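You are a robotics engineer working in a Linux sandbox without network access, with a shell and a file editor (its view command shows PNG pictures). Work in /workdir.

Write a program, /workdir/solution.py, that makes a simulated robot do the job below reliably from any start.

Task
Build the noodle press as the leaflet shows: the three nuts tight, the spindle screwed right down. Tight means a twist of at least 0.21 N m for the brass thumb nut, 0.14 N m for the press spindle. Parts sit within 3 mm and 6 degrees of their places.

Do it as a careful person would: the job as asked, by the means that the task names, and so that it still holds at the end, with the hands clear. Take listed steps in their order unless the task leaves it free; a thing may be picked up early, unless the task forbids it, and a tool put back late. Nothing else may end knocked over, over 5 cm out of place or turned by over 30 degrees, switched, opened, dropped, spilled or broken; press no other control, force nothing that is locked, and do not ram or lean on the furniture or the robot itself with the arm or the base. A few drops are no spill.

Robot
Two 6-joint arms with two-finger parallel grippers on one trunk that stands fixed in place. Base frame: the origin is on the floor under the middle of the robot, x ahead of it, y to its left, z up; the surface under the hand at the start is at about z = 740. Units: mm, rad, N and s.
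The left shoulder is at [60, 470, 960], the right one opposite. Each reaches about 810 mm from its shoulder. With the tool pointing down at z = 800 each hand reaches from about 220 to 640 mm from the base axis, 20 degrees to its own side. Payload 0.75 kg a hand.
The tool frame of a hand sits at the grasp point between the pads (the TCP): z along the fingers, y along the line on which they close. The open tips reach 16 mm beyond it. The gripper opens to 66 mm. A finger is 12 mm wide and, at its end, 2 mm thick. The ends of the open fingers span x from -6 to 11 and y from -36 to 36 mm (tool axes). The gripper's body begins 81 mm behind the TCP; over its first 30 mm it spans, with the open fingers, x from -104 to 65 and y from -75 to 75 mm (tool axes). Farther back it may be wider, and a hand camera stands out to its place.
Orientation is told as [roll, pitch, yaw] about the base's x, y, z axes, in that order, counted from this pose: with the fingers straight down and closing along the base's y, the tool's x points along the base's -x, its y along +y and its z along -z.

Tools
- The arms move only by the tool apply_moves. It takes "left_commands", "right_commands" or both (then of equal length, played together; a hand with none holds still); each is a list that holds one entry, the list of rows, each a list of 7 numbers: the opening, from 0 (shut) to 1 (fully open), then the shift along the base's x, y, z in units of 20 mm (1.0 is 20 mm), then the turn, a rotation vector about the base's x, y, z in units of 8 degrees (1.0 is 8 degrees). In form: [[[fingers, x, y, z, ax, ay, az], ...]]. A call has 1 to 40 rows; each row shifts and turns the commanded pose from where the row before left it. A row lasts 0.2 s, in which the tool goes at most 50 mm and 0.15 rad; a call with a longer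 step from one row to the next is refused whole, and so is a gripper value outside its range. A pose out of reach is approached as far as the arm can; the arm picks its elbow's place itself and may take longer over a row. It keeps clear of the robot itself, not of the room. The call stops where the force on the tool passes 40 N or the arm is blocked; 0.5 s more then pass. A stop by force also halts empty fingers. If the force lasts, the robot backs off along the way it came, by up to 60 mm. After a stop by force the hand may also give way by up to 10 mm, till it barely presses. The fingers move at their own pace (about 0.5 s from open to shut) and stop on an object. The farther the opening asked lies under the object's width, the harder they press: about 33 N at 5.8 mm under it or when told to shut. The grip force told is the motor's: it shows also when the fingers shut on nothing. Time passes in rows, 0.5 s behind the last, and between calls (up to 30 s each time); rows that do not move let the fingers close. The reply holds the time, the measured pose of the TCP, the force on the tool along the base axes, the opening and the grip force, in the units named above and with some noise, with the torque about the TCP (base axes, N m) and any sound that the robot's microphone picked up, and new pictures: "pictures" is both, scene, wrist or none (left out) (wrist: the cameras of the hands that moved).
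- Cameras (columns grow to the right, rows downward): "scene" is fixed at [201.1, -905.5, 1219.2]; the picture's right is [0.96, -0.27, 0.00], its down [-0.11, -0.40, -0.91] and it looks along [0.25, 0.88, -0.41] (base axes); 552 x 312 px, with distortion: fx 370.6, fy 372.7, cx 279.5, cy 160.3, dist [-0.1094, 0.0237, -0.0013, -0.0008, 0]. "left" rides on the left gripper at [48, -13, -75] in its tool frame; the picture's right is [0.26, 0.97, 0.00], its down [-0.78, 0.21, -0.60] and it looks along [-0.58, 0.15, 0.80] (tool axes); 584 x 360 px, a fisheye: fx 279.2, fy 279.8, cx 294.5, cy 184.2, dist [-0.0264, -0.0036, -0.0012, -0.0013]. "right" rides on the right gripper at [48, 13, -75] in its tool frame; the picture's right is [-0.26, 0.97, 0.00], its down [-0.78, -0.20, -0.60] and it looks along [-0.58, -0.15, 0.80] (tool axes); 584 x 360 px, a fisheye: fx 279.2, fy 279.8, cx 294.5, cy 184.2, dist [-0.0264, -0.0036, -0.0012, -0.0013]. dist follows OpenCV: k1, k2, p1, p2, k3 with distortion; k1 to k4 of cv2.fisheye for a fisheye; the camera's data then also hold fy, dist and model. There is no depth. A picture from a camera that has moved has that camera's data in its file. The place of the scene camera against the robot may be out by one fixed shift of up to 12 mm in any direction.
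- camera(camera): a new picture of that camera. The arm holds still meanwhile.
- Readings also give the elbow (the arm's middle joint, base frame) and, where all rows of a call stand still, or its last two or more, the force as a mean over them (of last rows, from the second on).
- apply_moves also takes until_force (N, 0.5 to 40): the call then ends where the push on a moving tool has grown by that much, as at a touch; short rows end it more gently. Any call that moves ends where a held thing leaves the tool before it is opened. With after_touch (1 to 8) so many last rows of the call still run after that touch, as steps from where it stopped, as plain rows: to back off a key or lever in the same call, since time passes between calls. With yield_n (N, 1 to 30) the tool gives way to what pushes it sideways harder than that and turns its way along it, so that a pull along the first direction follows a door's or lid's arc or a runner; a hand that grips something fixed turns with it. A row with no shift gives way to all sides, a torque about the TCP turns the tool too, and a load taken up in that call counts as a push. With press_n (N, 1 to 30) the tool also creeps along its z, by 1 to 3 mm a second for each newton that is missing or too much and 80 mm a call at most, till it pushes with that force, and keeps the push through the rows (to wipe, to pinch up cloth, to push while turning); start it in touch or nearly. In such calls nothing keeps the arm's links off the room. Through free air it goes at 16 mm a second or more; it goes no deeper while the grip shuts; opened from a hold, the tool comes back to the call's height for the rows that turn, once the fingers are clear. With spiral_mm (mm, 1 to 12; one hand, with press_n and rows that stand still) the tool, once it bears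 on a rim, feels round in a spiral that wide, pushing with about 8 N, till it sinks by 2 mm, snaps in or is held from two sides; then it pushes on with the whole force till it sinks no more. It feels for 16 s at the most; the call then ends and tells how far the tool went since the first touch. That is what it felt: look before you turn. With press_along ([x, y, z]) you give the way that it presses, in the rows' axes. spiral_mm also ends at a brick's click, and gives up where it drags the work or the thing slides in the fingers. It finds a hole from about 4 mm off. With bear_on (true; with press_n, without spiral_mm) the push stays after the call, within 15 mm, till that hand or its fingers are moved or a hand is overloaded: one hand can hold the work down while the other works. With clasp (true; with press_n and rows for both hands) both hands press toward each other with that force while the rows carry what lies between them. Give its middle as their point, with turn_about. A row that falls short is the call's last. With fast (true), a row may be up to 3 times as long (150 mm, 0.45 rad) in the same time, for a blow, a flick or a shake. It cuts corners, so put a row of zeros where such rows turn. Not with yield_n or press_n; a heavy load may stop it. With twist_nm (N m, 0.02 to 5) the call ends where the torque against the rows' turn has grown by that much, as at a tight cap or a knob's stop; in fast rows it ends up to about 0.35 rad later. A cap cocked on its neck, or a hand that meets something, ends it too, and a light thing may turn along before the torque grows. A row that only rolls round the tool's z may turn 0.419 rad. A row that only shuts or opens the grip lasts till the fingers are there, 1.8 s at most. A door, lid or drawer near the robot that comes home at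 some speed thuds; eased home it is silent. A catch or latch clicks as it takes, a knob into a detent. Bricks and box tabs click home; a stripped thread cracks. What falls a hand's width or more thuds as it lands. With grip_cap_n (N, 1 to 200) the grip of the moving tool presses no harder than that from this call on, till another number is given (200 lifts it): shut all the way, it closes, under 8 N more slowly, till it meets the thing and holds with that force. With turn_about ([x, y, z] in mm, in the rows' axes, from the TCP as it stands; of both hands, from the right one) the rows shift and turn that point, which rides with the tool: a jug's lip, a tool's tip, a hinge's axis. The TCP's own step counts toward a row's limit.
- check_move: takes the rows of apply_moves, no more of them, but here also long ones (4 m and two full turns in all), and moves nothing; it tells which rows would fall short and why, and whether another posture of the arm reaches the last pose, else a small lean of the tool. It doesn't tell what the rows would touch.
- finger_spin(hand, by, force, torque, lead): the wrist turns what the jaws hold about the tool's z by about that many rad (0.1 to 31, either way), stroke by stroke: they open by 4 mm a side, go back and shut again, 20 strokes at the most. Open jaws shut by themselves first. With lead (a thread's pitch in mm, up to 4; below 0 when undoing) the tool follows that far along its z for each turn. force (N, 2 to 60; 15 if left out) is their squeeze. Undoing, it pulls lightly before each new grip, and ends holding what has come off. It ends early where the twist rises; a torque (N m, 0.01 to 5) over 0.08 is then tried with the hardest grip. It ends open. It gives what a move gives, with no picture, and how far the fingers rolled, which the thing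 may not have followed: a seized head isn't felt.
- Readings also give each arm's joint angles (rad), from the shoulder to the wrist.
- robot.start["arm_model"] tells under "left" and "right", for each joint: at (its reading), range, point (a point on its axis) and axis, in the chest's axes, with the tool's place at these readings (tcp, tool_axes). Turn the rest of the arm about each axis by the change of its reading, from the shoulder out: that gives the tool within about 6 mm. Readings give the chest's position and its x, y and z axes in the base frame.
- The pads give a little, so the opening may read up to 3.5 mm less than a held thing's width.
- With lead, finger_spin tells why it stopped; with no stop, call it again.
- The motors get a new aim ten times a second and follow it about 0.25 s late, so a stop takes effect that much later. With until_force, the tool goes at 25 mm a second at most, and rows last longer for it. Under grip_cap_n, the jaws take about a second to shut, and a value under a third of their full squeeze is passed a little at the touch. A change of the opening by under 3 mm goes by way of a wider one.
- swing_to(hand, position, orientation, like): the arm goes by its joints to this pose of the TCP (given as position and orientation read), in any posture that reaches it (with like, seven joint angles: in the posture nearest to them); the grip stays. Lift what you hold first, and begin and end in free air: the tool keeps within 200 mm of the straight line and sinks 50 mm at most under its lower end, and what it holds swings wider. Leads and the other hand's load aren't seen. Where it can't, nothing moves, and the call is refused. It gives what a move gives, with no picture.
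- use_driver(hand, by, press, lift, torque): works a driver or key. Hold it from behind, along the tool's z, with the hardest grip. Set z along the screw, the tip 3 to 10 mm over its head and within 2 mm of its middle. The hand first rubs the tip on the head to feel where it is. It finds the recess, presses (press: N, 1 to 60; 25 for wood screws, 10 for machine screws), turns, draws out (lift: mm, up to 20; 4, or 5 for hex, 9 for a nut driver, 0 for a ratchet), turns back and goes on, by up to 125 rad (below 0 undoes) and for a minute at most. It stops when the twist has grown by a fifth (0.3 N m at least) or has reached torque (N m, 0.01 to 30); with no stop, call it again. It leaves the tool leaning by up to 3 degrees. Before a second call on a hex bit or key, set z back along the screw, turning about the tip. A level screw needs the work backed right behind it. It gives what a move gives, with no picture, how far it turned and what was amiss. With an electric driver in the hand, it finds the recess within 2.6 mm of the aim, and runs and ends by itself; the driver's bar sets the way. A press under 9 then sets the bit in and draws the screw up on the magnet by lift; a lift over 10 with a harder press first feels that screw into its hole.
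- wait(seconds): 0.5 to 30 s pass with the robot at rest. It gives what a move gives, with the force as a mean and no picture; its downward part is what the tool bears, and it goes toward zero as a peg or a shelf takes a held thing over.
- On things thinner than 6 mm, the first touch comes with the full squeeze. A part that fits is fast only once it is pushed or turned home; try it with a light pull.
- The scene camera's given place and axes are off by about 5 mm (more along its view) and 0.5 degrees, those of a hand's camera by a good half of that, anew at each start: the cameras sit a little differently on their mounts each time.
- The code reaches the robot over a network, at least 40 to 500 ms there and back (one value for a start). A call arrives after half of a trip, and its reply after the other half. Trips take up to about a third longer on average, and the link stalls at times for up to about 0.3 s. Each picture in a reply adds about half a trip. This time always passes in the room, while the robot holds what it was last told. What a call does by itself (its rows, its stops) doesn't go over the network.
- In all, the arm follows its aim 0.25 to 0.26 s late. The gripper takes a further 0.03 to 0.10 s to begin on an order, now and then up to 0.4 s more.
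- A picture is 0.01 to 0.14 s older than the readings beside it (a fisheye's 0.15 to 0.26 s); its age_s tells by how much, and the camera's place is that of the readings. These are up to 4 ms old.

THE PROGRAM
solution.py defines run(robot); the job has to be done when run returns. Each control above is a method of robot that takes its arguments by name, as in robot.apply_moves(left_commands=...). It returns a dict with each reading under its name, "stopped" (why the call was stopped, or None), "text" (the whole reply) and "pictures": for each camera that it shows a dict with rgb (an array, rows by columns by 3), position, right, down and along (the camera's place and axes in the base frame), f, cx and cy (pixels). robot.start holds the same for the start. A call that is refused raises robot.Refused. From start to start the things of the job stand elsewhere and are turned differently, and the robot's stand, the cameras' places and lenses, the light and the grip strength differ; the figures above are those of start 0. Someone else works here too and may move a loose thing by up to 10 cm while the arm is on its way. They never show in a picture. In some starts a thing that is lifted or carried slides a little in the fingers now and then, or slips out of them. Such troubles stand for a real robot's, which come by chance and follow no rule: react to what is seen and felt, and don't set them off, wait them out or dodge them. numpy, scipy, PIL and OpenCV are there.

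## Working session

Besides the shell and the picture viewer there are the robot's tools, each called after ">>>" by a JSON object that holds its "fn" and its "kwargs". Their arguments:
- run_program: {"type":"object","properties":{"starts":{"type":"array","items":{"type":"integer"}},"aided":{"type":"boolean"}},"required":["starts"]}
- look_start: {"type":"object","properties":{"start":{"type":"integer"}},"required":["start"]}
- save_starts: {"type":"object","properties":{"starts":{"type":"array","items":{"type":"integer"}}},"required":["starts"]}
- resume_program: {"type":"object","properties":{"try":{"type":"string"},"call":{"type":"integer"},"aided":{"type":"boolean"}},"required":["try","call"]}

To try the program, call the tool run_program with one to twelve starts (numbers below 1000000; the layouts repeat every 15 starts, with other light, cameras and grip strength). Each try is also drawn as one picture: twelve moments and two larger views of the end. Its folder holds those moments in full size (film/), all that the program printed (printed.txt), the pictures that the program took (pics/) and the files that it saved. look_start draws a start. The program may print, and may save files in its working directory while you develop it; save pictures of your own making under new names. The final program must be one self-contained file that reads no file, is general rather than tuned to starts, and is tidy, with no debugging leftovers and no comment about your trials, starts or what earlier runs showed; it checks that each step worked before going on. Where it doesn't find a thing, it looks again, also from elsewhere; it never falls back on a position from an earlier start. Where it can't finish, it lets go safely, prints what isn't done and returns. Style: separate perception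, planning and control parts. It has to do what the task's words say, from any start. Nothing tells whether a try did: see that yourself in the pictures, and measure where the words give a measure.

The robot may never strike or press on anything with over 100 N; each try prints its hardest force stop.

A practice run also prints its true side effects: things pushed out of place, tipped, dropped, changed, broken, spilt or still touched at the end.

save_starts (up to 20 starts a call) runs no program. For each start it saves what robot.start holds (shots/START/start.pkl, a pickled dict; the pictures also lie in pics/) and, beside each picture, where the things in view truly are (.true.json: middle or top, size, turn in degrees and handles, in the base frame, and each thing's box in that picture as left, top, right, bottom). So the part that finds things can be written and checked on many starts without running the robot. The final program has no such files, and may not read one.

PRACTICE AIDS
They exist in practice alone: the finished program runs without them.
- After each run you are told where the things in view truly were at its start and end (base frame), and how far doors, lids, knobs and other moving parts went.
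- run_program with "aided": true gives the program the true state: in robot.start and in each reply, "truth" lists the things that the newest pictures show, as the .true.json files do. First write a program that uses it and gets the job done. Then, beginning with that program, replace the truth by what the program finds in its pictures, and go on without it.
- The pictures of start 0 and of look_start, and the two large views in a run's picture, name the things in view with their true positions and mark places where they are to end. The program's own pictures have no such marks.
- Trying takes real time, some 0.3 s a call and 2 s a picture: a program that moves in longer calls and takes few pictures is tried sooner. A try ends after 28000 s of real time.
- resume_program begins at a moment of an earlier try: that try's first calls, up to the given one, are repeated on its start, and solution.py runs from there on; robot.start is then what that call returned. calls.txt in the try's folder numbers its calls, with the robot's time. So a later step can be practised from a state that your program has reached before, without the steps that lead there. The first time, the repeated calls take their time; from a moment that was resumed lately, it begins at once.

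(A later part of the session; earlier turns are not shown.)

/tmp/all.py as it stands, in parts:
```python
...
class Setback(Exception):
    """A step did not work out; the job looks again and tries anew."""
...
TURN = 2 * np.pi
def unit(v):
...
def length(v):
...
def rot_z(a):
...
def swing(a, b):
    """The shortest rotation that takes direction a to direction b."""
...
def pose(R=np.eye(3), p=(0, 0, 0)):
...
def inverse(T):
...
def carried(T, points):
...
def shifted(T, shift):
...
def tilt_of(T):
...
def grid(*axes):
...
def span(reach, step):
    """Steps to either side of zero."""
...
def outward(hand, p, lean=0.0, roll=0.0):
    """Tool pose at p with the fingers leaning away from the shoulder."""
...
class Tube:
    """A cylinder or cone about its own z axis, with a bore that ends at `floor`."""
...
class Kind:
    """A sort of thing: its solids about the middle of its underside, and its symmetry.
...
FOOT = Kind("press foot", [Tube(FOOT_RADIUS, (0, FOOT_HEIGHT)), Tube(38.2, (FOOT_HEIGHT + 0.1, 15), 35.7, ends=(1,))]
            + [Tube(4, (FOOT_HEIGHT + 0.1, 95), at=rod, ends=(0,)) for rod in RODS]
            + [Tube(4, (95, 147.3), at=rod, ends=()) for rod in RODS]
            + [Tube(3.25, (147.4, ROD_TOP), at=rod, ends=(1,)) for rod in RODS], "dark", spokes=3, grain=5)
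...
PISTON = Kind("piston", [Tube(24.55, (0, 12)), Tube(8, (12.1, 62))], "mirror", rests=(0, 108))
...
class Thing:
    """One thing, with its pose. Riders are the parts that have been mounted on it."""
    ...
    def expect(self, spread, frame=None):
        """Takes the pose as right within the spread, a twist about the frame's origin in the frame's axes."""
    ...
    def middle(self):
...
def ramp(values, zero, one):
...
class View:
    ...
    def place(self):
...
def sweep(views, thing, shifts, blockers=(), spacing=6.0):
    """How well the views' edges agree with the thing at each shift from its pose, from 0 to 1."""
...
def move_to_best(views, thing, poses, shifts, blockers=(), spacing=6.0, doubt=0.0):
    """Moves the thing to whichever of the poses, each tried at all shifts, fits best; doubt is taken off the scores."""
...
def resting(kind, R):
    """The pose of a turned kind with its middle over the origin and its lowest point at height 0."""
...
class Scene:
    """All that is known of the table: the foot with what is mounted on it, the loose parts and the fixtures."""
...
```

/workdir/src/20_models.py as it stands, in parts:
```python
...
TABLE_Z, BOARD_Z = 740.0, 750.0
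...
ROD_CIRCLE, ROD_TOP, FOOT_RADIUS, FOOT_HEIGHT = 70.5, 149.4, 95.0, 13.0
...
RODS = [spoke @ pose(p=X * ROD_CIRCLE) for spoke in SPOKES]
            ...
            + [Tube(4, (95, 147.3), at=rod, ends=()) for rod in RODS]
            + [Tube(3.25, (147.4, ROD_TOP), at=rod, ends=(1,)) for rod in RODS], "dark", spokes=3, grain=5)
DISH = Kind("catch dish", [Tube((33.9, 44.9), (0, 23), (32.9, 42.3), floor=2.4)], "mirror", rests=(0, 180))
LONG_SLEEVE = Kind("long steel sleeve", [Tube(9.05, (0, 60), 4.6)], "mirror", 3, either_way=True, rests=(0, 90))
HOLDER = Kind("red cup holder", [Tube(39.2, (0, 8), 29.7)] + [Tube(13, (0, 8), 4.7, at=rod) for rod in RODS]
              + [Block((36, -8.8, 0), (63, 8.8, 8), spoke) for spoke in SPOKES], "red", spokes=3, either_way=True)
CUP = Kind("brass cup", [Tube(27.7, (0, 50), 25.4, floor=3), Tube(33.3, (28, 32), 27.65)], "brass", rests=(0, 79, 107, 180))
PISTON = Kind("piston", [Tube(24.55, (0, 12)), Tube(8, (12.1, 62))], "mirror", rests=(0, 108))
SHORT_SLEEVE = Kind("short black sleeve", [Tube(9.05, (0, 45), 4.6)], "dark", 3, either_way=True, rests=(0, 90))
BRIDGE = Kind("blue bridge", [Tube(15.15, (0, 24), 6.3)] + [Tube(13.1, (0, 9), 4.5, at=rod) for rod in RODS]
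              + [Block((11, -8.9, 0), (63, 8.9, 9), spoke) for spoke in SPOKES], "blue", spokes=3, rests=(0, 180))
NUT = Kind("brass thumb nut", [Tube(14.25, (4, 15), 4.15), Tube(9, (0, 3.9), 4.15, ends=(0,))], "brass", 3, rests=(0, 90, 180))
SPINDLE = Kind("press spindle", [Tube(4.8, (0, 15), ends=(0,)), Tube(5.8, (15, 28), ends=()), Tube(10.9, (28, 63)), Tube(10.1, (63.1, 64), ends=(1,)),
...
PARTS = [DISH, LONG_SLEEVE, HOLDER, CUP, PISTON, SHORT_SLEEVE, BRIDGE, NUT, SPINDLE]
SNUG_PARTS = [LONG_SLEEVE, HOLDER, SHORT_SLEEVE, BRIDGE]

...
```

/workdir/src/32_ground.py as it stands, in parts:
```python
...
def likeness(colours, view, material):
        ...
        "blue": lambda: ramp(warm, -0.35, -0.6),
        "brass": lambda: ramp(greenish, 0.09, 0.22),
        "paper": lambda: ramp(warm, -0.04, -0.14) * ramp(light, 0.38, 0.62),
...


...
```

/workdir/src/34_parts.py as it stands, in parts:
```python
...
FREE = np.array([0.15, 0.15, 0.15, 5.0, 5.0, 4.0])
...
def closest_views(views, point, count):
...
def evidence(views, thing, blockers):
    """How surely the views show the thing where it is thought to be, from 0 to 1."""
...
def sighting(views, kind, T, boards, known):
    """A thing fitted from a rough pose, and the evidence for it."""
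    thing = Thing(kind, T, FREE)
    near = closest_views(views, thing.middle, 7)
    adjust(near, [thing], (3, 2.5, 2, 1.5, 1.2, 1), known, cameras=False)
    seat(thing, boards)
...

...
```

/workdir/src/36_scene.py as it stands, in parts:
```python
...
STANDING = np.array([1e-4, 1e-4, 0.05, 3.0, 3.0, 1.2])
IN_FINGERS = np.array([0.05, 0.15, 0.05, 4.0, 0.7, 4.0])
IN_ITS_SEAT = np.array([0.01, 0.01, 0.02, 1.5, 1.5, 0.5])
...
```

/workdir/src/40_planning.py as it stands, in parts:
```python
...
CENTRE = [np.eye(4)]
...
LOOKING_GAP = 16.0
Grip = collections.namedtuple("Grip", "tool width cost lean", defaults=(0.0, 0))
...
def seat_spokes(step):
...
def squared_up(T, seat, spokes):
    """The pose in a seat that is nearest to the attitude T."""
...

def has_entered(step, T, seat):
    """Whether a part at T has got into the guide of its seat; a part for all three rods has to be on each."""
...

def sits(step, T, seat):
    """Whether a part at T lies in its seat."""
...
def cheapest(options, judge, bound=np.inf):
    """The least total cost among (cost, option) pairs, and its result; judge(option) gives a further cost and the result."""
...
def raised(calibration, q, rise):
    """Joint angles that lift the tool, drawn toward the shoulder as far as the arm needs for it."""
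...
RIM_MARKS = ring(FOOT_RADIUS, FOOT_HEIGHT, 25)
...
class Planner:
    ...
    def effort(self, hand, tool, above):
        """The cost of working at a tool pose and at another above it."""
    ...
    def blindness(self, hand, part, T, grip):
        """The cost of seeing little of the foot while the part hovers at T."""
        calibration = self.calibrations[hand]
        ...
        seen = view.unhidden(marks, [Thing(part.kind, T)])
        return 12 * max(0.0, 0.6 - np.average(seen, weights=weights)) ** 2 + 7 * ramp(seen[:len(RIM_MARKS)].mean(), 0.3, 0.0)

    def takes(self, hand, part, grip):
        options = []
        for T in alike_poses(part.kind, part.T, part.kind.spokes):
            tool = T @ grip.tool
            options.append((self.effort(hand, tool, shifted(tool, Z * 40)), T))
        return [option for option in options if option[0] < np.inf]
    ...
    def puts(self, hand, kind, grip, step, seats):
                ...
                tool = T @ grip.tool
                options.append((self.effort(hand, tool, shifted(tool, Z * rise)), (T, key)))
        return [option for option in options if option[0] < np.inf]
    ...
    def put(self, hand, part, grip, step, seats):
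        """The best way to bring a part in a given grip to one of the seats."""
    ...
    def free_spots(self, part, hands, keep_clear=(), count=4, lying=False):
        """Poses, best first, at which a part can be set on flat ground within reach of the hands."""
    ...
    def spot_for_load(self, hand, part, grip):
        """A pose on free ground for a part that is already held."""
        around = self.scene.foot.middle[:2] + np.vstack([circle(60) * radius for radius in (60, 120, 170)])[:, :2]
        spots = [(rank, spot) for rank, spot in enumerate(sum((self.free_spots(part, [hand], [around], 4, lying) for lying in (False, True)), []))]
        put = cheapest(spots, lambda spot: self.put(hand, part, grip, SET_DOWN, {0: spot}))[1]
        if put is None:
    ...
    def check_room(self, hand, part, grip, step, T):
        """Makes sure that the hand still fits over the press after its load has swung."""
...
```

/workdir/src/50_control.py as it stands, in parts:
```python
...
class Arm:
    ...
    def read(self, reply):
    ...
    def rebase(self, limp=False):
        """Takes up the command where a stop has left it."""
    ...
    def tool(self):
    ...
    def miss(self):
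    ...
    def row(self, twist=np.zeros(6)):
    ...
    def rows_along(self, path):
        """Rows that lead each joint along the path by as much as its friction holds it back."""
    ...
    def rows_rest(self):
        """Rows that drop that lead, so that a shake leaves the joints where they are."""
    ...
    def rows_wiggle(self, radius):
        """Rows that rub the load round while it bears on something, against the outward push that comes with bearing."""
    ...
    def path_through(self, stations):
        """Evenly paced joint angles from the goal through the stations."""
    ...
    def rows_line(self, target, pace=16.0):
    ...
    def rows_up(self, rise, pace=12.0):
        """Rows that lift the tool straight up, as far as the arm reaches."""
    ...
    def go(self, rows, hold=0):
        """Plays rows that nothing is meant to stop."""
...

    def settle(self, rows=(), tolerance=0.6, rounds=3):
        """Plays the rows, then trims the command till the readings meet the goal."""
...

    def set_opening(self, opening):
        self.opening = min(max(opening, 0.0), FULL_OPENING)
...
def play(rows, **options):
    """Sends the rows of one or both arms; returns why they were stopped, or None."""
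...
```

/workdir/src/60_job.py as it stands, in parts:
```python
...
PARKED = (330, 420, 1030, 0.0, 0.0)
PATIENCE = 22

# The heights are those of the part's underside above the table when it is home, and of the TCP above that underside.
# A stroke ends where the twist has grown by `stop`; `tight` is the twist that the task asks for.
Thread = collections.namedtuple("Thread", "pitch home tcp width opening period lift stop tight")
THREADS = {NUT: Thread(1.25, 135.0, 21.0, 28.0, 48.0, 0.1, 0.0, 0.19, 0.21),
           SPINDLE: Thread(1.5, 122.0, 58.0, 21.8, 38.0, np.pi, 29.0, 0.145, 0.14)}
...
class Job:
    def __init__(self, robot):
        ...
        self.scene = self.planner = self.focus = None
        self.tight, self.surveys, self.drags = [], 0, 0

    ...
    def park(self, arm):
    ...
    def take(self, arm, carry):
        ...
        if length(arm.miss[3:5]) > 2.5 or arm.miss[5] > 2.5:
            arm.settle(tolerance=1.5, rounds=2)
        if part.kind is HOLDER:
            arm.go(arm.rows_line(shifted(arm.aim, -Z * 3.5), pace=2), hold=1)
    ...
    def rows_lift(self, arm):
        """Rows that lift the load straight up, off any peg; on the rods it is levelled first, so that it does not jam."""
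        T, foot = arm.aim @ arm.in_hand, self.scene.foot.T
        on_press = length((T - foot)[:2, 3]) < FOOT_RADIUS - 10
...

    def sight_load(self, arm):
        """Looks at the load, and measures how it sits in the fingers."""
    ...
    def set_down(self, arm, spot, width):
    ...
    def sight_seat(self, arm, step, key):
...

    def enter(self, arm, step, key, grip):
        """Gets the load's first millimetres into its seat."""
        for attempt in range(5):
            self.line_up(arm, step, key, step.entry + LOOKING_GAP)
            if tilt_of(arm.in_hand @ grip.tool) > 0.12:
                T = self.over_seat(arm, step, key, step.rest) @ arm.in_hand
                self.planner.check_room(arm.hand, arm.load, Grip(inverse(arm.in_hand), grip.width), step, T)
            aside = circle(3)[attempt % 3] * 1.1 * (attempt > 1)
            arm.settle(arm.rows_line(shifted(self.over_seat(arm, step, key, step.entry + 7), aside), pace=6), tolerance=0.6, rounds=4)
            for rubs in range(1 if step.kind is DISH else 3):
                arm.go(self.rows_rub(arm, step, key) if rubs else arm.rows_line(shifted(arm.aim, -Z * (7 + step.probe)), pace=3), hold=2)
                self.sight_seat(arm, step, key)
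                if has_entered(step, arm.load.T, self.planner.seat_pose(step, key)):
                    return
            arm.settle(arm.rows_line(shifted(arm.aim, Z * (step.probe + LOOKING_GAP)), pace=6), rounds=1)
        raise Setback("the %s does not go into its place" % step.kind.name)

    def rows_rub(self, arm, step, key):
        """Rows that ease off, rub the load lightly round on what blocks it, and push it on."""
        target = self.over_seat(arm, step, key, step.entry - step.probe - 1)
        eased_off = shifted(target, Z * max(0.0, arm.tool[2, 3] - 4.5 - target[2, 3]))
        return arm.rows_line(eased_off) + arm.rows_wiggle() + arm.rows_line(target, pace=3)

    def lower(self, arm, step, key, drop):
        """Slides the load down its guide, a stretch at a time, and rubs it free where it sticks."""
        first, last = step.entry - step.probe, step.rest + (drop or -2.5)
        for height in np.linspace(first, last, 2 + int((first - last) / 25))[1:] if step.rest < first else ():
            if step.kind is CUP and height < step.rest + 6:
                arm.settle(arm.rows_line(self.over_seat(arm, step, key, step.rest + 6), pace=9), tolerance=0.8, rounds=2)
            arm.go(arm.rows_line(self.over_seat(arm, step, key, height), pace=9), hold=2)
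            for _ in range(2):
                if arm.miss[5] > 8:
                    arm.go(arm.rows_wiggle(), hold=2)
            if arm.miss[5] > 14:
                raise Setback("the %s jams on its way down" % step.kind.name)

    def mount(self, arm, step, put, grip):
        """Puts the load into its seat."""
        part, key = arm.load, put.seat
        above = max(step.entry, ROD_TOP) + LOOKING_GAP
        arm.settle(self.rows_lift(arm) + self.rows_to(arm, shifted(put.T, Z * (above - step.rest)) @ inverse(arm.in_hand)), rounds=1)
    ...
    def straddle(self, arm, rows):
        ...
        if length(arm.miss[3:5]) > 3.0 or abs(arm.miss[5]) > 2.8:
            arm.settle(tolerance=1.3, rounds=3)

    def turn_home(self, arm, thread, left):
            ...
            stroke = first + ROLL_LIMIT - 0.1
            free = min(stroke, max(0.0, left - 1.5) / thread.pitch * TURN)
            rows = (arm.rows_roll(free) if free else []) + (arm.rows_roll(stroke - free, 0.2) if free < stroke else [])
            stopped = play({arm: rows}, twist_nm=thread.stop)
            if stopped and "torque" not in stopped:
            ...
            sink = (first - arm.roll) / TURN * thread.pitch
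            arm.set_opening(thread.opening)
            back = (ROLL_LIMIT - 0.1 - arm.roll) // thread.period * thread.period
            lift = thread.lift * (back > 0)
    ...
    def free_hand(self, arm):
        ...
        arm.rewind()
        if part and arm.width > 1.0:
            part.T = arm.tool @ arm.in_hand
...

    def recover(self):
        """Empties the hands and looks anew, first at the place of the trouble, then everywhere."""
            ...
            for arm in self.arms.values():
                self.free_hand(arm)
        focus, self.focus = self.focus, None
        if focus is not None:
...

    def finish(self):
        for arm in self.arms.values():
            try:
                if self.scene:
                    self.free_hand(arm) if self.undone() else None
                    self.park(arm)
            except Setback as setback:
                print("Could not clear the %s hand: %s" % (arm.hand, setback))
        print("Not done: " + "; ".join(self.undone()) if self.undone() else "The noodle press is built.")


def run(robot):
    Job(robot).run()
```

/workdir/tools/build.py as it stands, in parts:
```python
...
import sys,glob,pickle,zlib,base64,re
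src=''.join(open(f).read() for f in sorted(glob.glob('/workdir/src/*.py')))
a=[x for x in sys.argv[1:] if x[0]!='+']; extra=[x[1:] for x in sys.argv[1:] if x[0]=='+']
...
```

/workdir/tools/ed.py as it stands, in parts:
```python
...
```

```bash
cd /workdir && cat > /tmp/e1.py <<'EOF'
exec(open('/workdir/tools/ed.py').read())
edit('50_control.py',
('''    def set_opening(self, opening):''','''    def nestle(self, rounds):
        """Settles where the fingers may touch something, and forgets the trim that this took."""
        trim = self.trim
        self.settle(tolerance=1.4, rounds=rounds)
        self.trim = trim

    def set_opening(self, opening):'''))
edit('40_planning.py',
(('def has_entered(step, T, seat):','def sits('),'''def holes_of(kind):
    return np.array([place[:3, 3] for place in (RODS if kind in (HOLDER, BRIDGE) else CENTRE)])


def entry_depths(step, T, seat):
    """How far each hole of a part at T has got on to its guide."""
    holes = holes_of(step.kind)
    off = carried(inverse(squared_up(T, seat, seat_spokes(step))) @ T, holes) - holes
    if step.kind is DISH:
        return np.where((length(off[:, :2]) < 2.3) & (off[:, 2] < 5), np.inf, 0.0)
    return np.where(length(off[:, :2]) < 5.0, step.entry - step.rest - off[:, 2], 0.0)


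def levelled(kind, T):
    """The pose T of a part made level about its highest hole."""
    pivot, R = max(carried(T, holes_of(kind)), key=lambda hole: hole[2]), swing(T[:3, 2], Z)
    return pose(R, pivot - R @ pivot) @ T


'''),
('''        """The cost of seeing little of the foot while the part hovers at T."""''','''        """The cost of seeing little of the foot, or a sleeve end on, while the part hovers at T."""'''),
('''        return 12 * max(0.0, 0.6 - np.average(seen, weights=weights)) ** 2 + 7 * ramp(seen[:len(RIM_MARKS)].mean(), 0.3, 0.0)''',
'''        end_on = (part.kind in SLEEVES) * ramp(length(unit(view.eye - carried(T, part.kind.middle))[:2]), 0.26, 0.17)
        return 12 * max(0.0, 0.6 - np.average(seen, weights=weights)) ** 2 + 7 * ramp(seen[:len(RIM_MARKS)].mean(), 0.3, 0.0) + 2.5 * end_on'''),
('''            options.append((self.effort(hand, tool, shifted(tool, Z * 40)), T))''',
'''            uphill = (part.kind is HOLDER) * max(0.0, T[2, :2] @ grip.tool[:2, 3])
            options.append((self.effort(hand, tool, shifted(tool, Z * 40)) + 0.3 * uphill, T))'''),
('''        options = []
        for key, seat_pose in seats.items():''','''        slant = 2.5 * (math.acos(min(1.0, -grip.tool[2, 2])) / 0.63) ** 3 * (step.kind in (*SLEEVES, NUT))
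        options = []
        for key, seat_pose in seats.items():'''),
('''shifted(tool, Z * rise)), (T, key)))''','''shifted(tool, Z * rise)) + slant, (T, key)))'''),
(('        spots = [(rank, spot) for rank','        put = cheapest(spots'),'''        spots = [spot for lying in (False, True) for spot in self.free_spots(part, [hand], [around], 4, lying)]
        as_held = [resting(part.kind, rot_z(yaw) @ part.T[:3, :3]) for yaw in (0, 0.7, -0.7)]
        spots += [shifted(T, spot[:3, 3]) for spot in spots[:4] for T in as_held]
'''),
('''cheapest(spots, lambda spot: self.put(''','''cheapest(enumerate(spots), lambda spot: self.put('''),
)
edit('20_models.py',
('''SNUG_PARTS = [LONG_SLEEVE, HOLDER, SHORT_SLEEVE, BRIDGE]''','''SLEEVES = [LONG_SLEEVE, SHORT_SLEEVE]
SNUG_PARTS = [*SLEEVES, HOLDER, BRIDGE]'''),
('for rod in RODS], "dark", spokes=3, grain=5)','for rod in RODS], "any", spokes=3, grain=5)'))
import re
for n in ('20_models.py','32_ground.py'):
    p='/workdir/src/'+n; s=open(p).read().replace('"mirror"','"any"'); open(p,'w').write(s)
edit('32_ground.py',('''"brass": lambda: ramp(greenish, 0.09, 0.22),''','''"brass": lambda: np.maximum(ramp(greenish, 0.09, 0.22), ramp(colours[..., 1] / view.white, 1.1, 1.25)),'''))
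edit('36_scene.py',('IN_FINGERS = np.array([0.05, 0.15, 0.05,','IN_FINGERS = np.array([0.015, 0.15, 0.015,'))
edit('60_job.py',
('''PATIENCE = 22
''','''PATIENCE = 22
# The places at which a part is tried in its seat, as steps away from the shoulder and sideways; a push drifts outward.
PECKS = np.array(sorted(grid(span(4, 2), span(3.4, 1.7), [0]), key=length)[:13]) - 0.5 * X
'''),
('''            arm.settle(tolerance=1.5, rounds=2)
        if part.kind is HOLDER:''','''            arm.nestle(2)
        if part.kind is HOLDER:'''),
(('        T, foot = arm.aim @ arm.in_hand, self.scene.foot.T','    def sight_load'),'''        T, kind, rows = arm.aim @ arm.in_hand, arm.load.kind, []
        on_press = length((T - self.scene.foot.T)[:2, 3]) < FOOT_RADIUS - 10
        if on_press and kind in SNUG_PARTS and 0.03 < tilt_of(T) < 0.35:
            T = levelled(kind, T)
            rows = arm.rows_line(T @ inverse(arm.in_hand), pace=4)
        return rows + arm.rows_up((TABLE_Z + ROD_TOP + 14 if on_press else BOARD_Z + 36) - carried(T, kind.hull)[:, 2].min())

'''),
(('    def enter(self, arm, step, key, grip):','    def mount('),'''    def enter(self, arm, step, key, grip):
        """Gets the load's first millimetres into its seat, trying places round about where it is blocked."""
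        aim_off = np.zeros(3)
        for peck in PECKS:
            self.line_up(arm, step, key, step.entry + LOOKING_GAP)
            if tilt_of(arm.in_hand @ grip.tool) > 0.12:
                T = self.over_seat(arm, step, key, step.rest) @ arm.in_hand
                self.planner.check_room(arm.hand, arm.load, Grip(inverse(arm.in_hand), grip.width), step, T)
            aside = aim_off if step.kind is DISH else peck @ arm.outwards
            arm.settle(arm.rows_line(shifted(self.over_seat(arm, step, key, step.entry + 7), aside), pace=6), tolerance=0.6, rounds=4)
            if self.push_in(arm, step, key):
                return
            aim_off = np.clip(aim_off + 0.6 * (self.planner.seat_pose(step, key) - arm.load.T)[:3, 3] * [1, 1, 0], -4, 4)
            arm.go(arm.rows_up(step.probe + LOOKING_GAP, pace=6), hold=2)
        raise Setback("the %s does not go into its place" % step.kind.name)

    def push_in(self, arm, step, key):
        """Pushes the load down, wiggling it while it is caught on the way in; tells whether it has entered."""
        arm.go(arm.rows_line(shifted(arm.aim, -Z * (7 + step.probe)), pace=3), hold=2)
        for radius in (3.5, 5.0, 6.0):
            if arm.miss[5] > 4.5 and step.kind is not DISH:
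                arm.go(arm.rows_wiggle(radius), hold=2)
            self.sight_seat(arm, step, key)
            depths = entry_depths(step, arm.load.T, self.planner.seat_pose(step, key))
            if depths.min() > 3.0 or depths.max() < 1.3 or arm.miss[5] < 4.5:
                break
        return depths.min() > 3.0

    def lower(self, arm, step, key, drop):
        """Slides the load down its guide, a stretch at a time, as far as it goes with a light push."""
        first, last = step.entry - step.probe, step.rest + (drop or -2.5)
        for height in np.linspace(first, last, 2 + int((first - last) / 18))[1:] if step.rest < first else ():
            if step.kind is CUP and height < step.rest + 6:
                arm.settle(arm.rows_line(self.over_seat(arm, step, key, step.rest + 6), pace=9), tolerance=0.8, rounds=2)
            arm.go(arm.rows_line(self.over_seat(arm, step, key, height), pace=9), hold=2)
            for radius in (4.0, 5.5):
                if arm.miss[5] > 7:
                    arm.go(arm.rows_wiggle(radius), hold=2)
            if arm.miss[5] > 12:
                break
        if arm.miss[5] > 4:
            arm.go(arm.rows_up(arm.miss[5] - 3), hold=1)

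'''),
('''            arm.settle(tolerance=1.3, rounds=3)
''','''            arm.nestle(3)
'''),
('''            free = min(stroke, max(0.0, left - 1.5) / thread.pitch * TURN)
''','''            free = min(stroke, max(0.0, left - 1.5) / thread.pitch * TURN)
            arm.go(arm.rows_line(shifted(arm.aim, -Z * (6.0 if left > 7 else 3.0))))
'''),
('''            arm.set_opening(thread.opening)
            back =''','''            arm.go(arm.rows_rest())
            arm.set_opening(thread.opening)
            back ='''),
('28.0, 48.0, 0.1, 0.0, 0.19','28.0, 48.0, 0.1, 8.0, 0.19'),
('''        self.tight, self.surveys, self.drags = [], 0, 0''','''        self.tight, self.surveys, self.drags, self.burdened = [], 0, 0, 0'''),
(('        if part and arm.width > 1.0:','    def recover'),'''        held = part and arm.width > 1.0
        self.burdened += bool(held)
        if held and self.burdened < 4:
            part.T, width = arm.tool @ arm.in_hand, arm.width
            self.set_down(arm, self.planner.spot_for_load(arm.hand, part, Grip(inverse(arm.in_hand), width, 0)), width)
        elif not arm.parked:
            if held:
                arm.feel_down(carried(arm.tool @ arm.in_hand, part.kind.hull)[:, 2].min() - TABLE_Z + 5)
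            if part:
                self.scene.loose.remove(part)
                arm.load, self.focus = None, arm.tool[:3, 3] * [1, 1, 0] + Z * BOARD_Z
            arm.set_opening(max(arm.opening, arm.width + 10))
            lifted = raised(arm.calibration, arm.goal, 40)
            arm.go(arm.rows_along(arm.path_through([arm.goal if lifted is None else lifted])))

'''),
('''                self.free_hand(arm)
        focus, self.focus = self.focus, None''','''                self.free_hand(arm)
        focus, self.focus, self.burdened = self.focus, None, 0'''),
(('    def finish(self):','        print("Not done'),'''    def finish(self):
        """Leaves both hands empty and clear of the press, and tells how the job stands."""
        for arm in self.arms.values() if self.scene else ():
            for attempt in range(5):
                try:
                    if attempt or self.undone():
                        self.free_hand(arm)
                    self.park(arm)
                    break
                except Setback as setback:
                    print("While clearing the %s hand: %s" % (arm.hand, setback))
'''),
)
edit('50_control.py',
('''    def settle(self, rows=(), tolerance''','''    def feel_down(self, farthest):
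        """Sinks till the tool or its load meets something."""
        count = 1 + int(farthest / 5)
        play({self: [self.row(np.r_[0, 0, 0, -Z * farthest / count]) for _ in range(count)]}, until_force=12)
        self.rebase(limp=True)

    def settle(self, rows=(), tolerance'''))
EOF
python /tmp/e1.py && python tools/build.py final && grep -n "has_entered\|rows_rub" -r src dev tools; cat tools/reltest.py
```

```text
2356 lines
"""reltest.py [make] : bias of the held part against its seat, from hover looks"""
exec(open('/workdir/tools/dev.py').read())
import re
NAMES={k.name:k for k in PARTS}
def make(names,out):
    cases=[]
    for name in names:
        R=Run(name); cal=pickle.load(open('/tmp/cal_%s.pk'%name,'rb')) if os.path.exists('/tmp/cal_%s.pk'%name) else None
        L=open(R.dir+'/trace.txt').read().split('\n'); ep=None; cnt=0
        for i,l in enumerate(L):
            m=re.match(r' *(\d+) +\S+ CARRY (\w+) (.*?) \(.* to \((.*?)\)',l)
            if m: ep=int(m[1]); kind=NAMES[m[3]]; cnt=0; to=np.array(eval(m[4]),float)
            m=re.match(r' *(\d+) +\S+ +seat gap \((.*?)\)',l)
            if m and cnt<3:
                step=[s for s in STEPS if s.kind is kind][0]; gap=eval(m[2]); h=step.rest-gap[2]
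                if not step.entry+4<h<step.entry+30: continue
                n=int(m[1]); hl=[x for x in L[i-4:i] if ' held ' in x][-1]; mid=np.array(eval(re.search(r'\((.*?)\)',hl)[1]))
                r=R.L[n-R.first][2]; (hand,p),=r['pictures'].items(); last=R.reading(n); cnt+=1
                cases.append(dict(run=name,ep=ep,n=n,kind=kind.name,hand=hand,pic=p,q=joint_reading(last,hand),w=last[hand+'_gripper_width'],truth=r['truth'],mid=mid,to=to,state=pickle.load(open(R.dir+'/state_%04d.pk'%ep,'rb')),cal=cal))
    for c in cases:
        for h in HANDS: c['state']['C'][h]['picture']={**c['state']['C'][h]['picture'],'rgb':np.zeros((2,2,3),np.uint8)}
    pickle.dump(cases,open(out,'wb')); print(len(cases))
def setup(c):
    S,C=loadstate(c['state']); K=C[c['hand']]; q=c['q']; old=K.tool(q)@K.mount()
    if c['run']<'020':
        T=camera_pose(c['pic'])@inverse(K.told_mount); old=shifted(old,(T-forward(c['hand'],q)[2])[:3,3])
    if c['cal']:
        for h in C: C[h].values=c['cal'][h][0]
    v=View(picture(c['pic']),C[c['hand']],c['q'],c['w']); v.truth=c['truth']; v.call=c['n']; kind=NAMES[c['kind']]
    step=[s for s in STEPS if s.kind is kind][0]; P=Planner(S,C)
    key=min(range(len(step.seats)),key=lambda k:length(P.seat_pose(step,k)[:2,3]-c['to'][:2]))
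    part=min([p for p in S.loose if p.kind is kind],key=lambda p:0)
    t=near_truth(v,kind,c['mid']); R=rot_z(np.radians(t['yaw'])) if kind.spokes else np.eye(3)
    part.T=v.pose@inverse(old)@pose(R,c['mid']-kind.middle)
    return S,C,P,v,part,step,key,t
def bias(S,P,v,part,step,key,t):
    f=near_truth(v,FOOT,S.foot.middle)
    if f is None: return None
    seat=P.seat_pose(step,key); est=(carried(inverse(seat),part.middle)*[1,1,0])@seat[:3,:3].T
    F=truething(f).T; spots=[carried(F,s[:3,3]) for s in step.seats]; true=truemid(t)-min(spots,key=lambda s:length((s-truemid(t))[:2]))
    return (est-true)*[1,1,0]
def standard(S,P,v,part,step,key):
    a=S.track_held(v,part,inverse(v.tool)@part.T); b=S.track_foot([v])
    for g in S.mounted(step.guide): S.track([v],g,IN_ITS_SEAT,2.0)
    return a,b
def evaluate(fit,cases,show=True):
    E=collections.defaultdict(list)
    for c in cases:
        if not any(NAMES[c['kind']] is KINDS.get(t['name']) and length(truemid(t)-c['mid'])<20 for t in c['truth']): continue
        S,C,P,v,part,step,key,t=setup(c); sc=fit(S,P,v,part,step,key); b=bias(S,P,v,part,step,key,t)
        if b is None: continue
        look=unit((part.middle-v.eye)*[1,1,0]); E[c['run'][-2:],c['ep'],c['kind']].append([b@look,np.cross(look,b)[2],*sc,np.degrees(tilt_of(S.foot.T)),np.degrees(np.arccos(-v.tool[2,2]))])
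    K=collections.defaultdict(list)
    for k,e in E.items():
        m=np.mean(e,0); K[k[2]].append(m)
        if show: print(*k,len(e),m.round(2))
    for k,m in K.items():
        m=np.array(m); print('%-20s n%d mean %s sd %s rms %.2f max %.1f'%(k,len(m),m[:,:2].mean(0).round(2),m[:,:2].std(0).round(2),np.sqrt((m[:,:2]**2).sum(1).mean()),length(m[:,:2]).max()))
    return E
if sys.argv[1:2]==['make']: make(sys.argv[3:],sys.argv[2])
```

```bash
cd /workdir && export OPENBLAS_NUM_THREADS=1 && cat > /tmp/r1.py <<'EOF'
import sys
variant=sys.argv[1]; sys.argv=sys.argv[:1]
exec(open('/workdir/tools/reltest.py').read())
def resize(kind,solids):
    k=Kind(kind.name,solids,kind.colour,kind.count,kind.spokes,kind.either_way,kind.rests); vars(kind).update(vars(k))
if variant=='b':
    resize(NUT,[Tube(14.45, (4, 15), 4.15), Tube(9, (0, 3.9), 4.15, ends=(0,))])
    resize(SHORT_SLEEVE,[Tube(9.2, (0, 45), 4.6)])
    resize(DISH,[Tube((33.7, 44.6), (0, 23), (32.7, 42.1), floor=2.4)])
evaluate(standard, pickle.load(open('/tmp/rel.pk','rb')), False)
EOF
(python /tmp/r1.py a > /tmp/ra.txt &  python /tmp/r1.py b > /tmp/rb.txt; wait); cat /tmp/ra.txt; echo; cat /tmp/rb.txt
```

```text
catch dish           n14 mean [ 1.01 -0.05] sd [0.68 0.53] rms 1.33 max 2.3
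long steel sleeve    n37 mean [-0.2   0.27] sd [1.57 1.1 ] rms 1.94 max 5.9
red cup holder       n21 mean [-0.24 -0.02] sd [0.44 0.6 ] rms 0.78 max 1.7
brass cup            n8 mean [0.06 0.27] sd [0.55 0.6 ] rms 0.86 max 1.5
piston               n8 mean [-0.23  0.3 ] sd [1.02 0.74] rms 1.32 max 1.9
short black sleeve   n27 mean [-0.91  0.03] sd [0.84 0.85] rms 1.50 max 2.8
blue bridge          n17 mean [0.17 0.28] sd [0.7  0.67] rms 1.02 max 1.7
brass thumb nut      n21 mean [-0.68 -0.02] sd [0.54 0.93] rms 1.27 max 2.1
press spindle        n4 mean [0.1  0.32] sd [0.26 0.47] rms 0.64 max 0.9

catch dish           n14 mean [ 0.68 -0.11] sd [0.7  0.57] rms 1.13 max 1.9
long steel sleeve    n37 mean [-0.2   0.27] sd [1.57 1.1 ] rms 1.94 max 5.9
red cup holder       n21 mean [-0.24 -0.02] sd [0.44 0.6 ] rms 0.78 max 1.7
brass cup            n8 mean [0.06 0.27] sd [0.55 0.6 ] rms 0.86 max 1.5
piston               n8 mean [-0.23  0.3 ] sd [1.02 0.74] rms 1.32 max 1.9
short black sleeve   n27 mean [-0.4   0.05] sd [0.88 0.86] rms 1.30 max 2.4
blue bridge          n17 mean [0.11 0.26] sd [0.72 0.65] rms 1.01 max 1.7
brass thumb nut      n21 mean [-0.14 -0.02] sd [0.48 0.93] rms 1.05 max 2.1
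press spindle        n4 mean [0.11 0.32] sd [0.26 0.47] rms 0.64 max 0.9
```

```bash
cd /workdir && export OPENBLAS_NUM_THREADS=1 && python - <<'EOF'
exec(open('/workdir/tools/ed.py').read())
edit('20_models.py',('Tube(14.25, (4, 15), 4.15)','Tube(14.5, (4, 15), 4.15)'),('Tube(9.05, (0, 45), 4.6)','Tube(9.25, (0, 45), 4.6)'),('Tube((33.9, 44.9), (0, 23), (32.9, 42.3), floor=2.4)','Tube((33.5, 44.4), (0, 23), (32.5, 41.9), floor=2.4)'))
EOF
cat > /tmp/r1.py <<'EOF'
import sys
variant=sys.argv[1]; sys.argv=sys.argv[:1]
exec(open('/workdir/tools/reltest.py').read())
cases=pickle.load(open('/tmp/rel.pk','rb'))
if variant=='a': evaluate(standard, [c for c in cases if 'long' in c['kind']], True)
else: evaluate(standard, [c for c in cases if 'dish' in c['kind'] or 'short' in c['kind'] or 'nut' in c['kind']], False)
EOF
(python /tmp/r1.py a > /tmp/ra.txt &  python /tmp/r1.py b > /tmp/rb.txt; wait); cat /tmp/ra.txt; echo; cat /tmp/rb.txt
```

```text
60 242 long steel sleeve 1 [0.68 1.14 0.47 0.66 0.33 0.21]
60 264 long steel sleeve 1 [-0.53 -1.22  0.5   0.72  0.24 11.62]
60 594 long steel sleeve 3 [ 5.9  -0.6   0.5   0.53  0.3  42.48]
61 110 long steel sleeve 2 [-0.37 -0.83  0.5   0.72  0.32 14.79]
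61 139 long steel sleeve 1 [-0.94  0.75  0.57  0.67  0.33 11.9 ]
61 160 long steel sleeve 1 [ 1.97  2.61  0.42  0.5   0.11 35.41]
62 58 long steel sleeve 1 [-0.71  0.42  0.59  0.65  0.33 11.89]
62 81 long steel sleeve 1 [-0.94 -0.29  0.48  0.73  0.31 22.39]
62 103 long steel sleeve 1 [ 2.39  4.23  0.45  0.6   0.33 35.26]
63 80 long steel sleeve 2 [-0.53 -0.37  0.47  0.76  0.23  0.61]
63 102 long steel sleeve 1 [0.08 0.38 0.55 0.66 0.33 0.4 ]
63 123 long steel sleeve 1 [-2.29 -0.65  0.69  0.6   0.16 23.37]
64 92 long steel sleeve 2 [-0.13 -1.36  0.53  0.72  0.08 12.3 ]
64 118 long steel sleeve 1 [-1.75  0.55  0.55  0.7   0.37 11.2 ]
64 139 long steel sleeve 1 [-0.89  0.65  0.5   0.55  0.45 36.04]
65 84 long steel sleeve 1 [-0.34  0.83  0.49  0.71  0.44  0.35]
65 105 long steel sleeve 1 [-0.62  0.86  0.41  0.61  0.31 47.89]
65 133 long steel sleeve 3 [ 0.07  0.89  0.44  0.58  0.28 49.1 ]
65 217 long steel sleeve 1 [ 0.6   0.76  0.58  0.65  0.42 23.89]
67 83 long steel sleeve 1 [-1.24  0.89  0.58  0.69  0.35 11.97]
67 103 long steel sleeve 1 [ 0.81 -0.76  0.53  0.53  0.09 23.7 ]
67 154 long steel sleeve 3 [-2.51 -0.97  0.45  0.64  0.48 49.74]
68 60 long steel sleeve 2 [-0.49  1.16  0.53  0.64  0.29 12.01]
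68 85 long steel sleeve 1 [ 1.   -1.51  0.44  0.55  0.42 24.48]
68 110 long steel sleeve 2 [-0.28  0.13  0.56  0.63  0.44 24.17]
69 93 long steel sleeve 1 [-1.51  0.4   0.56  0.7   0.13 11.89]
69 115 long steel sleeve 1 [-0.17 -0.27  0.51  0.68  0.22 23.02]
69 150 long steel sleeve 1 [-2.73 -0.08  0.56  0.59  0.41 11.77]
70 91 long steel sleeve 1 [-0.86  1.28  0.59  0.68  0.11 11.78]
70 110 long steel sleeve 1 [-1.38  0.16  0.56  0.71  0.36 11.2 ]
70 144 long steel sleeve 1 [ 0.38 -1.34  0.55  0.63  0.27 23.58]
73 181 long steel sleeve 1 [-0.14 -0.42  0.61  0.62  0.09 12.15]
73 202 long steel sleeve 1 [ 0.43  0.77  0.57  0.62  0.31 23.82]
73 225 long steel sleeve 3 [ 2.55 -0.12  0.53  0.69  0.22 25.49]
74 84 long steel sleeve 1 [-1.16  0.47  0.49  0.74  0.27 11.74]
74 102 long steel sleeve 3 [ 0.4   0.65  0.6   0.57  0.31 32.69]
74 139 long steel sleeve 2 [-1.99  0.92  0.57  0.61  0.14 34.48]
long steel sleeve    n37 mean [-0.2   0.27] sd [1.57 1.1 ] rms 1.94 max 5.9

catch dish           n14 mean [ 0.41 -0.16] sd [0.71 0.6 ] rms 1.04 max 1.7
short black sleeve   n27 mean [-0.19  0.06] sd [0.87 0.86] rms 1.24 max 2.3
brass thumb nut      n21 mean [-0.02 -0.01] sd [0.49 0.93] rms 1.05 max 2.1
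```

```bash
cd /workdir && export OPENBLAS_NUM_THREADS=1 && ls /tmp/g_*.pk; ls runs; cat > tools/findtest.py <<'EOF'
"""findtest.py HALF : finder on the surveys"""
import sys
half=int(sys.argv[1])
exec(open('/workdir/tools/dev.py').read())
runs=sorted(glob.glob('/workdir/runs/01[349]_start*'))[half::2]
for run in runs:
    V,C=loadviews(run,18)
    if not run.split('/')[-1].startswith('019'): V=V[:16]
    t0=time.process_time(); S=Scene(V); T=truths(V); out=[]; low=1
    for t in T:
        k=KINDS.get(t['name'])
        if k is None or k is FOOT: continue
        c=[p for p in S.loose if p.kind is k]
        if not c: out.append('MISSING %s %s'%(k.name,t['centre'])); continue
        p=min(c,key=lambda p:length(p.middle-truemid(t))); e=p.middle-truemid(t)
        ev=evidence(closest_views(V,p.middle,7),p,S.things); low=min(low,ev)
        if length(e)>8 or ev<0.45: out.append('%s %s err %s tilt %.0f/%s ev %.2f'%(k.name,t['centre'],e.round(1),np.degrees(tilt_of(p.T)),t['tilt'],ev))
    print(os.path.basename(run),'cpu %.0f'%(time.process_time()-t0),'n',len(S.loose),'low %.2f'%low,'foot %.2f'%evidence(V,S.foot,()),out,flush=True)
EOF
python - <<'EOF'
exec(open('/workdir/tools/ed.py').read())
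edit('34_parts.py',('''    thing = Thing(kind, T, FREE)
    near = closest_views(views, thing.middle, 7)
''','''    thing, shifts = Thing(kind, T), grid(span(15, 2.5), span(15, 2.5), [0])
    near = closest_views(views, thing.middle, 7)
    move_to_best(near, thing, [T], shifts, known, doubt=0.004 * length(shifts))
    thing.expect(FREE)
'''))
EOF
(timeout 570 python tools/findtest.py 0 > /tmp/ra.txt 2>&1 & sleep 2; timeout 570 python tools/findtest.py 1 > /tmp/rb.txt 2>&1; wait); cat /tmp/ra.txt /tmp/rb.txt
```

```text
/tmp/g_013_start30.pk
/tmp/g_013_start31.pk
/tmp/g_013_start32.pk
/tmp/g_013_start33.pk
/tmp/g_013_start34.pk
/tmp/g_013_start35.pk
/tmp/g_013_start36.pk
/tmp/g_013_start37.pk
/tmp/g_013_start38.pk
/tmp/g_013_start39.pk
/tmp/g_013_start40.pk
/tmp/g_013_start41.pk
/tmp/g_014_start42.pk
/tmp/g_014_start43.pk
/tmp/g_014_start44.pk
002_start1
003_start0
004_start0
004_start15
005_start13
005_start19
005_start2
005_start3
005_start7
005_start8
006_start2
007_start2
007_start3
008_start2
009_start2
009_start3
009_start7
009_start8
010_start3
010_start7
010_start8
011_start2
011_start3
011_start7
011_start8
012_start2
012_start3
012_start7
012_start8
013_start30
013_start31
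013_start32
013_start33
013_start34
013_start35
013_start36
013_start37
013_start38
013_start39
013_start40
013_start41
014_start42
014_start43
014_start44
015_start47
015_start51
015_start54
015_start55
016_start51
017_start51
018_start51
019_start60
019_start61
019_start62
019_start63
019_start64
019_start65
019_start67
019_start68
019_start69
019_start70
019_start73
019_start74
020_start77
013_start30 cpu 49 n 14 low 0.40 foot 0.73 ['catch dish [375.0, -298.0, 761.0] err [9.2 4.1 0.5] tilt 0/0 ev 0.81', 'long steel sleeve [434.0, 130.0, 780.0] err [3.3 7.5 0. ] tilt 0/0 ev 0.60', 'long steel sleeve [478.0, 160.0, 780.0] err [ 3.1  8.4 -0. ] tilt 0/0 ev 0.63', 'long steel sleeve [665.0, 203.0, 749.0] err [ 2.4 11.9 -0.6] tilt 89/90 ev 0.40', 'short black sleeve [535.0, 169.0, 772.0] err [3.2 9.8 0.5] tilt 0/0 ev 0.59', 'red cup holder [542.0, 387.0, 754.0] err [-0.9 10.7 -0. ] tilt 0/0 ev 0.74', 'brass cup [369.0, -415.0, 773.0] err [11.7  3.2  1. ] tilt 22/21 ev 0.53', 'MISSING piston [317.0, 431.0, 776.0]', 'blue bridge [540.0, -347.0, 762.0] err [11.2  6.9  0.1] tilt 0/0 ev 0.78', 'brass thumb nut [529.0, 260.0, 757.0] err [ 1.5 10.2  0.5] tilt 0/0 ev 0.66', 'brass thumb nut [458.0, 200.0, 757.0] err [2.2 8.2 0.5] tilt 0/0 ev 0.69', 'press spindle [462.0, -161.0, 782.0] err [8.5 6.8 0. ] tilt 0/0 ev 0.58']
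013_start32 cpu 44 n 15 low 0.55 foot 0.73 []
013_start34 cpu 50 n 15 low 0.43 foot 0.69 ['long steel sleeve [473.0, 452.0, 749.0] err [ 1.8  3.  -0.3] tilt 89/90 ev 0.43']
013_start36 cpu 48 n 15 low 0.54 foot 0.69 ['brass cup [438.0, -293.0, 775.0] err [6.8 4.3 0. ] tilt 0/0 ev 0.68', 'blue bridge [518.0, -453.0, 762.0] err [9.4 5.1 0.1] tilt 0/0 ev 0.70', 'press spindle [523.0, -200.0, 782.0] err [6.2 6.  0.1] tilt 0/0 ev 0.58']
013_start38 cpu 44 n 15 low 0.43 foot 0.71 ['piston [288.0, 383.0, 776.0] err [-0.1  0.4 -0.1] tilt 14/14 ev 0.43']
013_start40 cpu 46 n 15 low 0.42 foot 0.70 ['piston [327.0, 440.0, 771.0] err [ 4.3  3.9 -0. ] tilt 0/0 ev 0.42']
014_start42 cpu 37 n 15 low 0.58 foot 0.67 []
014_start44 cpu 39 n 15 low 0.59 foot 0.74 []
019_start61 cpu 39 n 15 low 0.55 foot 0.70 []
019_start63 cpu 44 n 15 low 0.46 foot 0.66 ['long steel sleeve [418.0, 417.0, 770.0] err [-2.1  8.3  0. ] tilt 0/0 ev 0.56', 'long steel sleeve [597.0, 114.0, 770.0] err [1.4 8.3 0. ] tilt 0/0 ev 0.46', 'short black sleeve [615.0, 75.0, 762.0] err [2.  7.9 0.5] tilt 0/0 ev 0.66', 'brass thumb nut [580.0, 167.0, 757.0] err [1.  8.1 0.5] tilt 0/0 ev 0.70']
019_start65 cpu 36 n 15 low 0.53 foot 0.71 []
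019_start68 cpu 32 n 15 low 0.46 foot 0.68 []
013_start31 cpu 39 n 15 low 0.57 foot 0.72 []
013_start33 cpu 45 n 15 low 0.46 foot 0.72 []
013_start35 cpu 37 n 15 low 0.55 foot 0.72 []
013_start37 cpu 37 n 15 low 0.46 foot 0.73 []
013_start39 cpu 38 n 15 low 0.59 foot 0.75 []
013_start41 cpu 43 n 15 low 0.58 foot 0.74 []
014_start43 cpu 60 n 15 low 0.52 foot 0.75 ['blue bridge [636.0, -432.0, 760.0] err [7.6 0.2 2.5] tilt 9/9 ev 0.66']
019_start60 cpu 50 n 14 low 0.49 foot 0.68 ['catch dish [375.0, -298.0, 761.0] err [8.6 4.4 0.5] tilt 0/0 ev 0.79', 'long steel sleeve [434.0, 130.0, 780.0] err [ 2.6  8.  -0. ] tilt 0/0 ev 0.60', 'long steel sleeve [478.0, 160.0, 780.0] err [2.4 8.9 0. ] tilt 0/0 ev 0.64', 'long steel sleeve [665.0, 203.0, 749.0] err [-184.6  -34.1   31. ] tilt 0/90 ev 0.64', 'short black sleeve [535.0, 169.0, 772.0] err [ 2.4 10.3  0.5] tilt 0/0 ev 0.61', 'red cup holder [542.0, 387.0, 754.0] err [-1.7 10.6  0.1] tilt 0/0 ev 0.75', 'brass cup [369.0, -415.0, 773.0] err [11.3  3.8  0.6] tilt 22/21 ev 0.63', 'piston [317.0, 431.0, 776.0] err [-2.7  7.8 -0.5] tilt 15/14 ev 0.49', 'blue bridge [540.0, -347.0, 762.0] err [10.7  7.6  0.2] tilt 0/0 ev 0.80', 'brass thumb nut [529.0, 260.0, 757.0] err [ 1.  10.2  0.5] tilt 0/0 ev 0.69', 'press spindle [462.0, -161.0, 782.0] err [7.7 6.8 0. ] tilt 0/0 ev 0.55', 'brass thumb nut [458.0, 200.0, 757.0] err [1.5 8.6 0.5] tilt 0/0 ev 0.66']
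019_start62 cpu 46 n 15 low 0.60 foot 0.71 []
019_start64 cpu 51 n 15 low 0.48 foot 0.68 []
019_start67 cpu 46 n 15 low 0.51 foot 0.67 []
```

```bash
cd /workdir && export OPENBLAS_NUM_THREADS=1 && cat /tmp/ra.txt /tmp/rb.txt | cut -c1-60 | tail -5; cat > /tmp/t.py <<'EOF'
import sys
exec(open('/workdir/tools/dev.py').read())
run,kind,where=[('013_start30',PISTON,(314,439,776)),('019_start60',LONG_SLEEVE,(667,215,749))][int(sys.argv[1])]
V,C=loadviews('/workdir/runs/'+run,18 if run[2]=='9' else 16)
orig=sighting; ims=[]
def sighting(views,k,T,boards,known):
    r=orig(views,k,T,boards,known)
    if k is kind and length(carried(T,k.middle)-where)<45:
        near=closest_views(views,r[1].middle,7)
        print(run,'from',carried(T,k.middle).round(0),round(np.degrees(tilt_of(T))),'to',r[1].middle.round(1),round(np.degrees(tilt_of(r[1].T))),'%.2f'%r[0],[round(sweep([v],r[1],np.zeros((1,3)),known)[0],2) for v in near])
        ims.extend((near+near*7)[i] and crop((near+near*7)[i],r[1].middle,40,3,[r[1]]) for i in range(6))
    return r
S=Scene(V)
sheet(ims,6,'f'+sys.argv[1])
EOF
(python /tmp/t.py 0 > /tmp/ra.txt 2>&1 & sleep 2; python /tmp/t.py 1 > /tmp/rb.txt 2>&1; wait); cat /tmp/ra.txt /tmp/rb.txt
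```

```text
014_start43 cpu 60 n 15 low 0.52 foot 0.75 ['blue bridge [63
019_start60 cpu 50 n 14 low 0.49 foot 0.68 ['catch dish [375
019_start62 cpu 46 n 15 low 0.60 foot 0.71 []
019_start64 cpu 51 n 15 low 0.48 foot 0.68 []
019_start67 cpu 46 n 15 low 0.51 foot 0.67 []
013_start30 from [318. 445. 771.] 0 to [315.7 446.  771. ] 5 0.21 [np.float64(0.15), np.float64(0.2), np.float64(0.14), np.float64(0.18), np.float64(0.07)]
Traceback (most recent call last):
  File "/tmp/t.py", line 14, in <module>
    sheet(ims,6,'f'+sys.argv[1])
    ~~~~~^^^^^^^^^^^^^^^^^^^^^^^
  File "<string>", line 85, in sheet
IndexError: list index out of range
```

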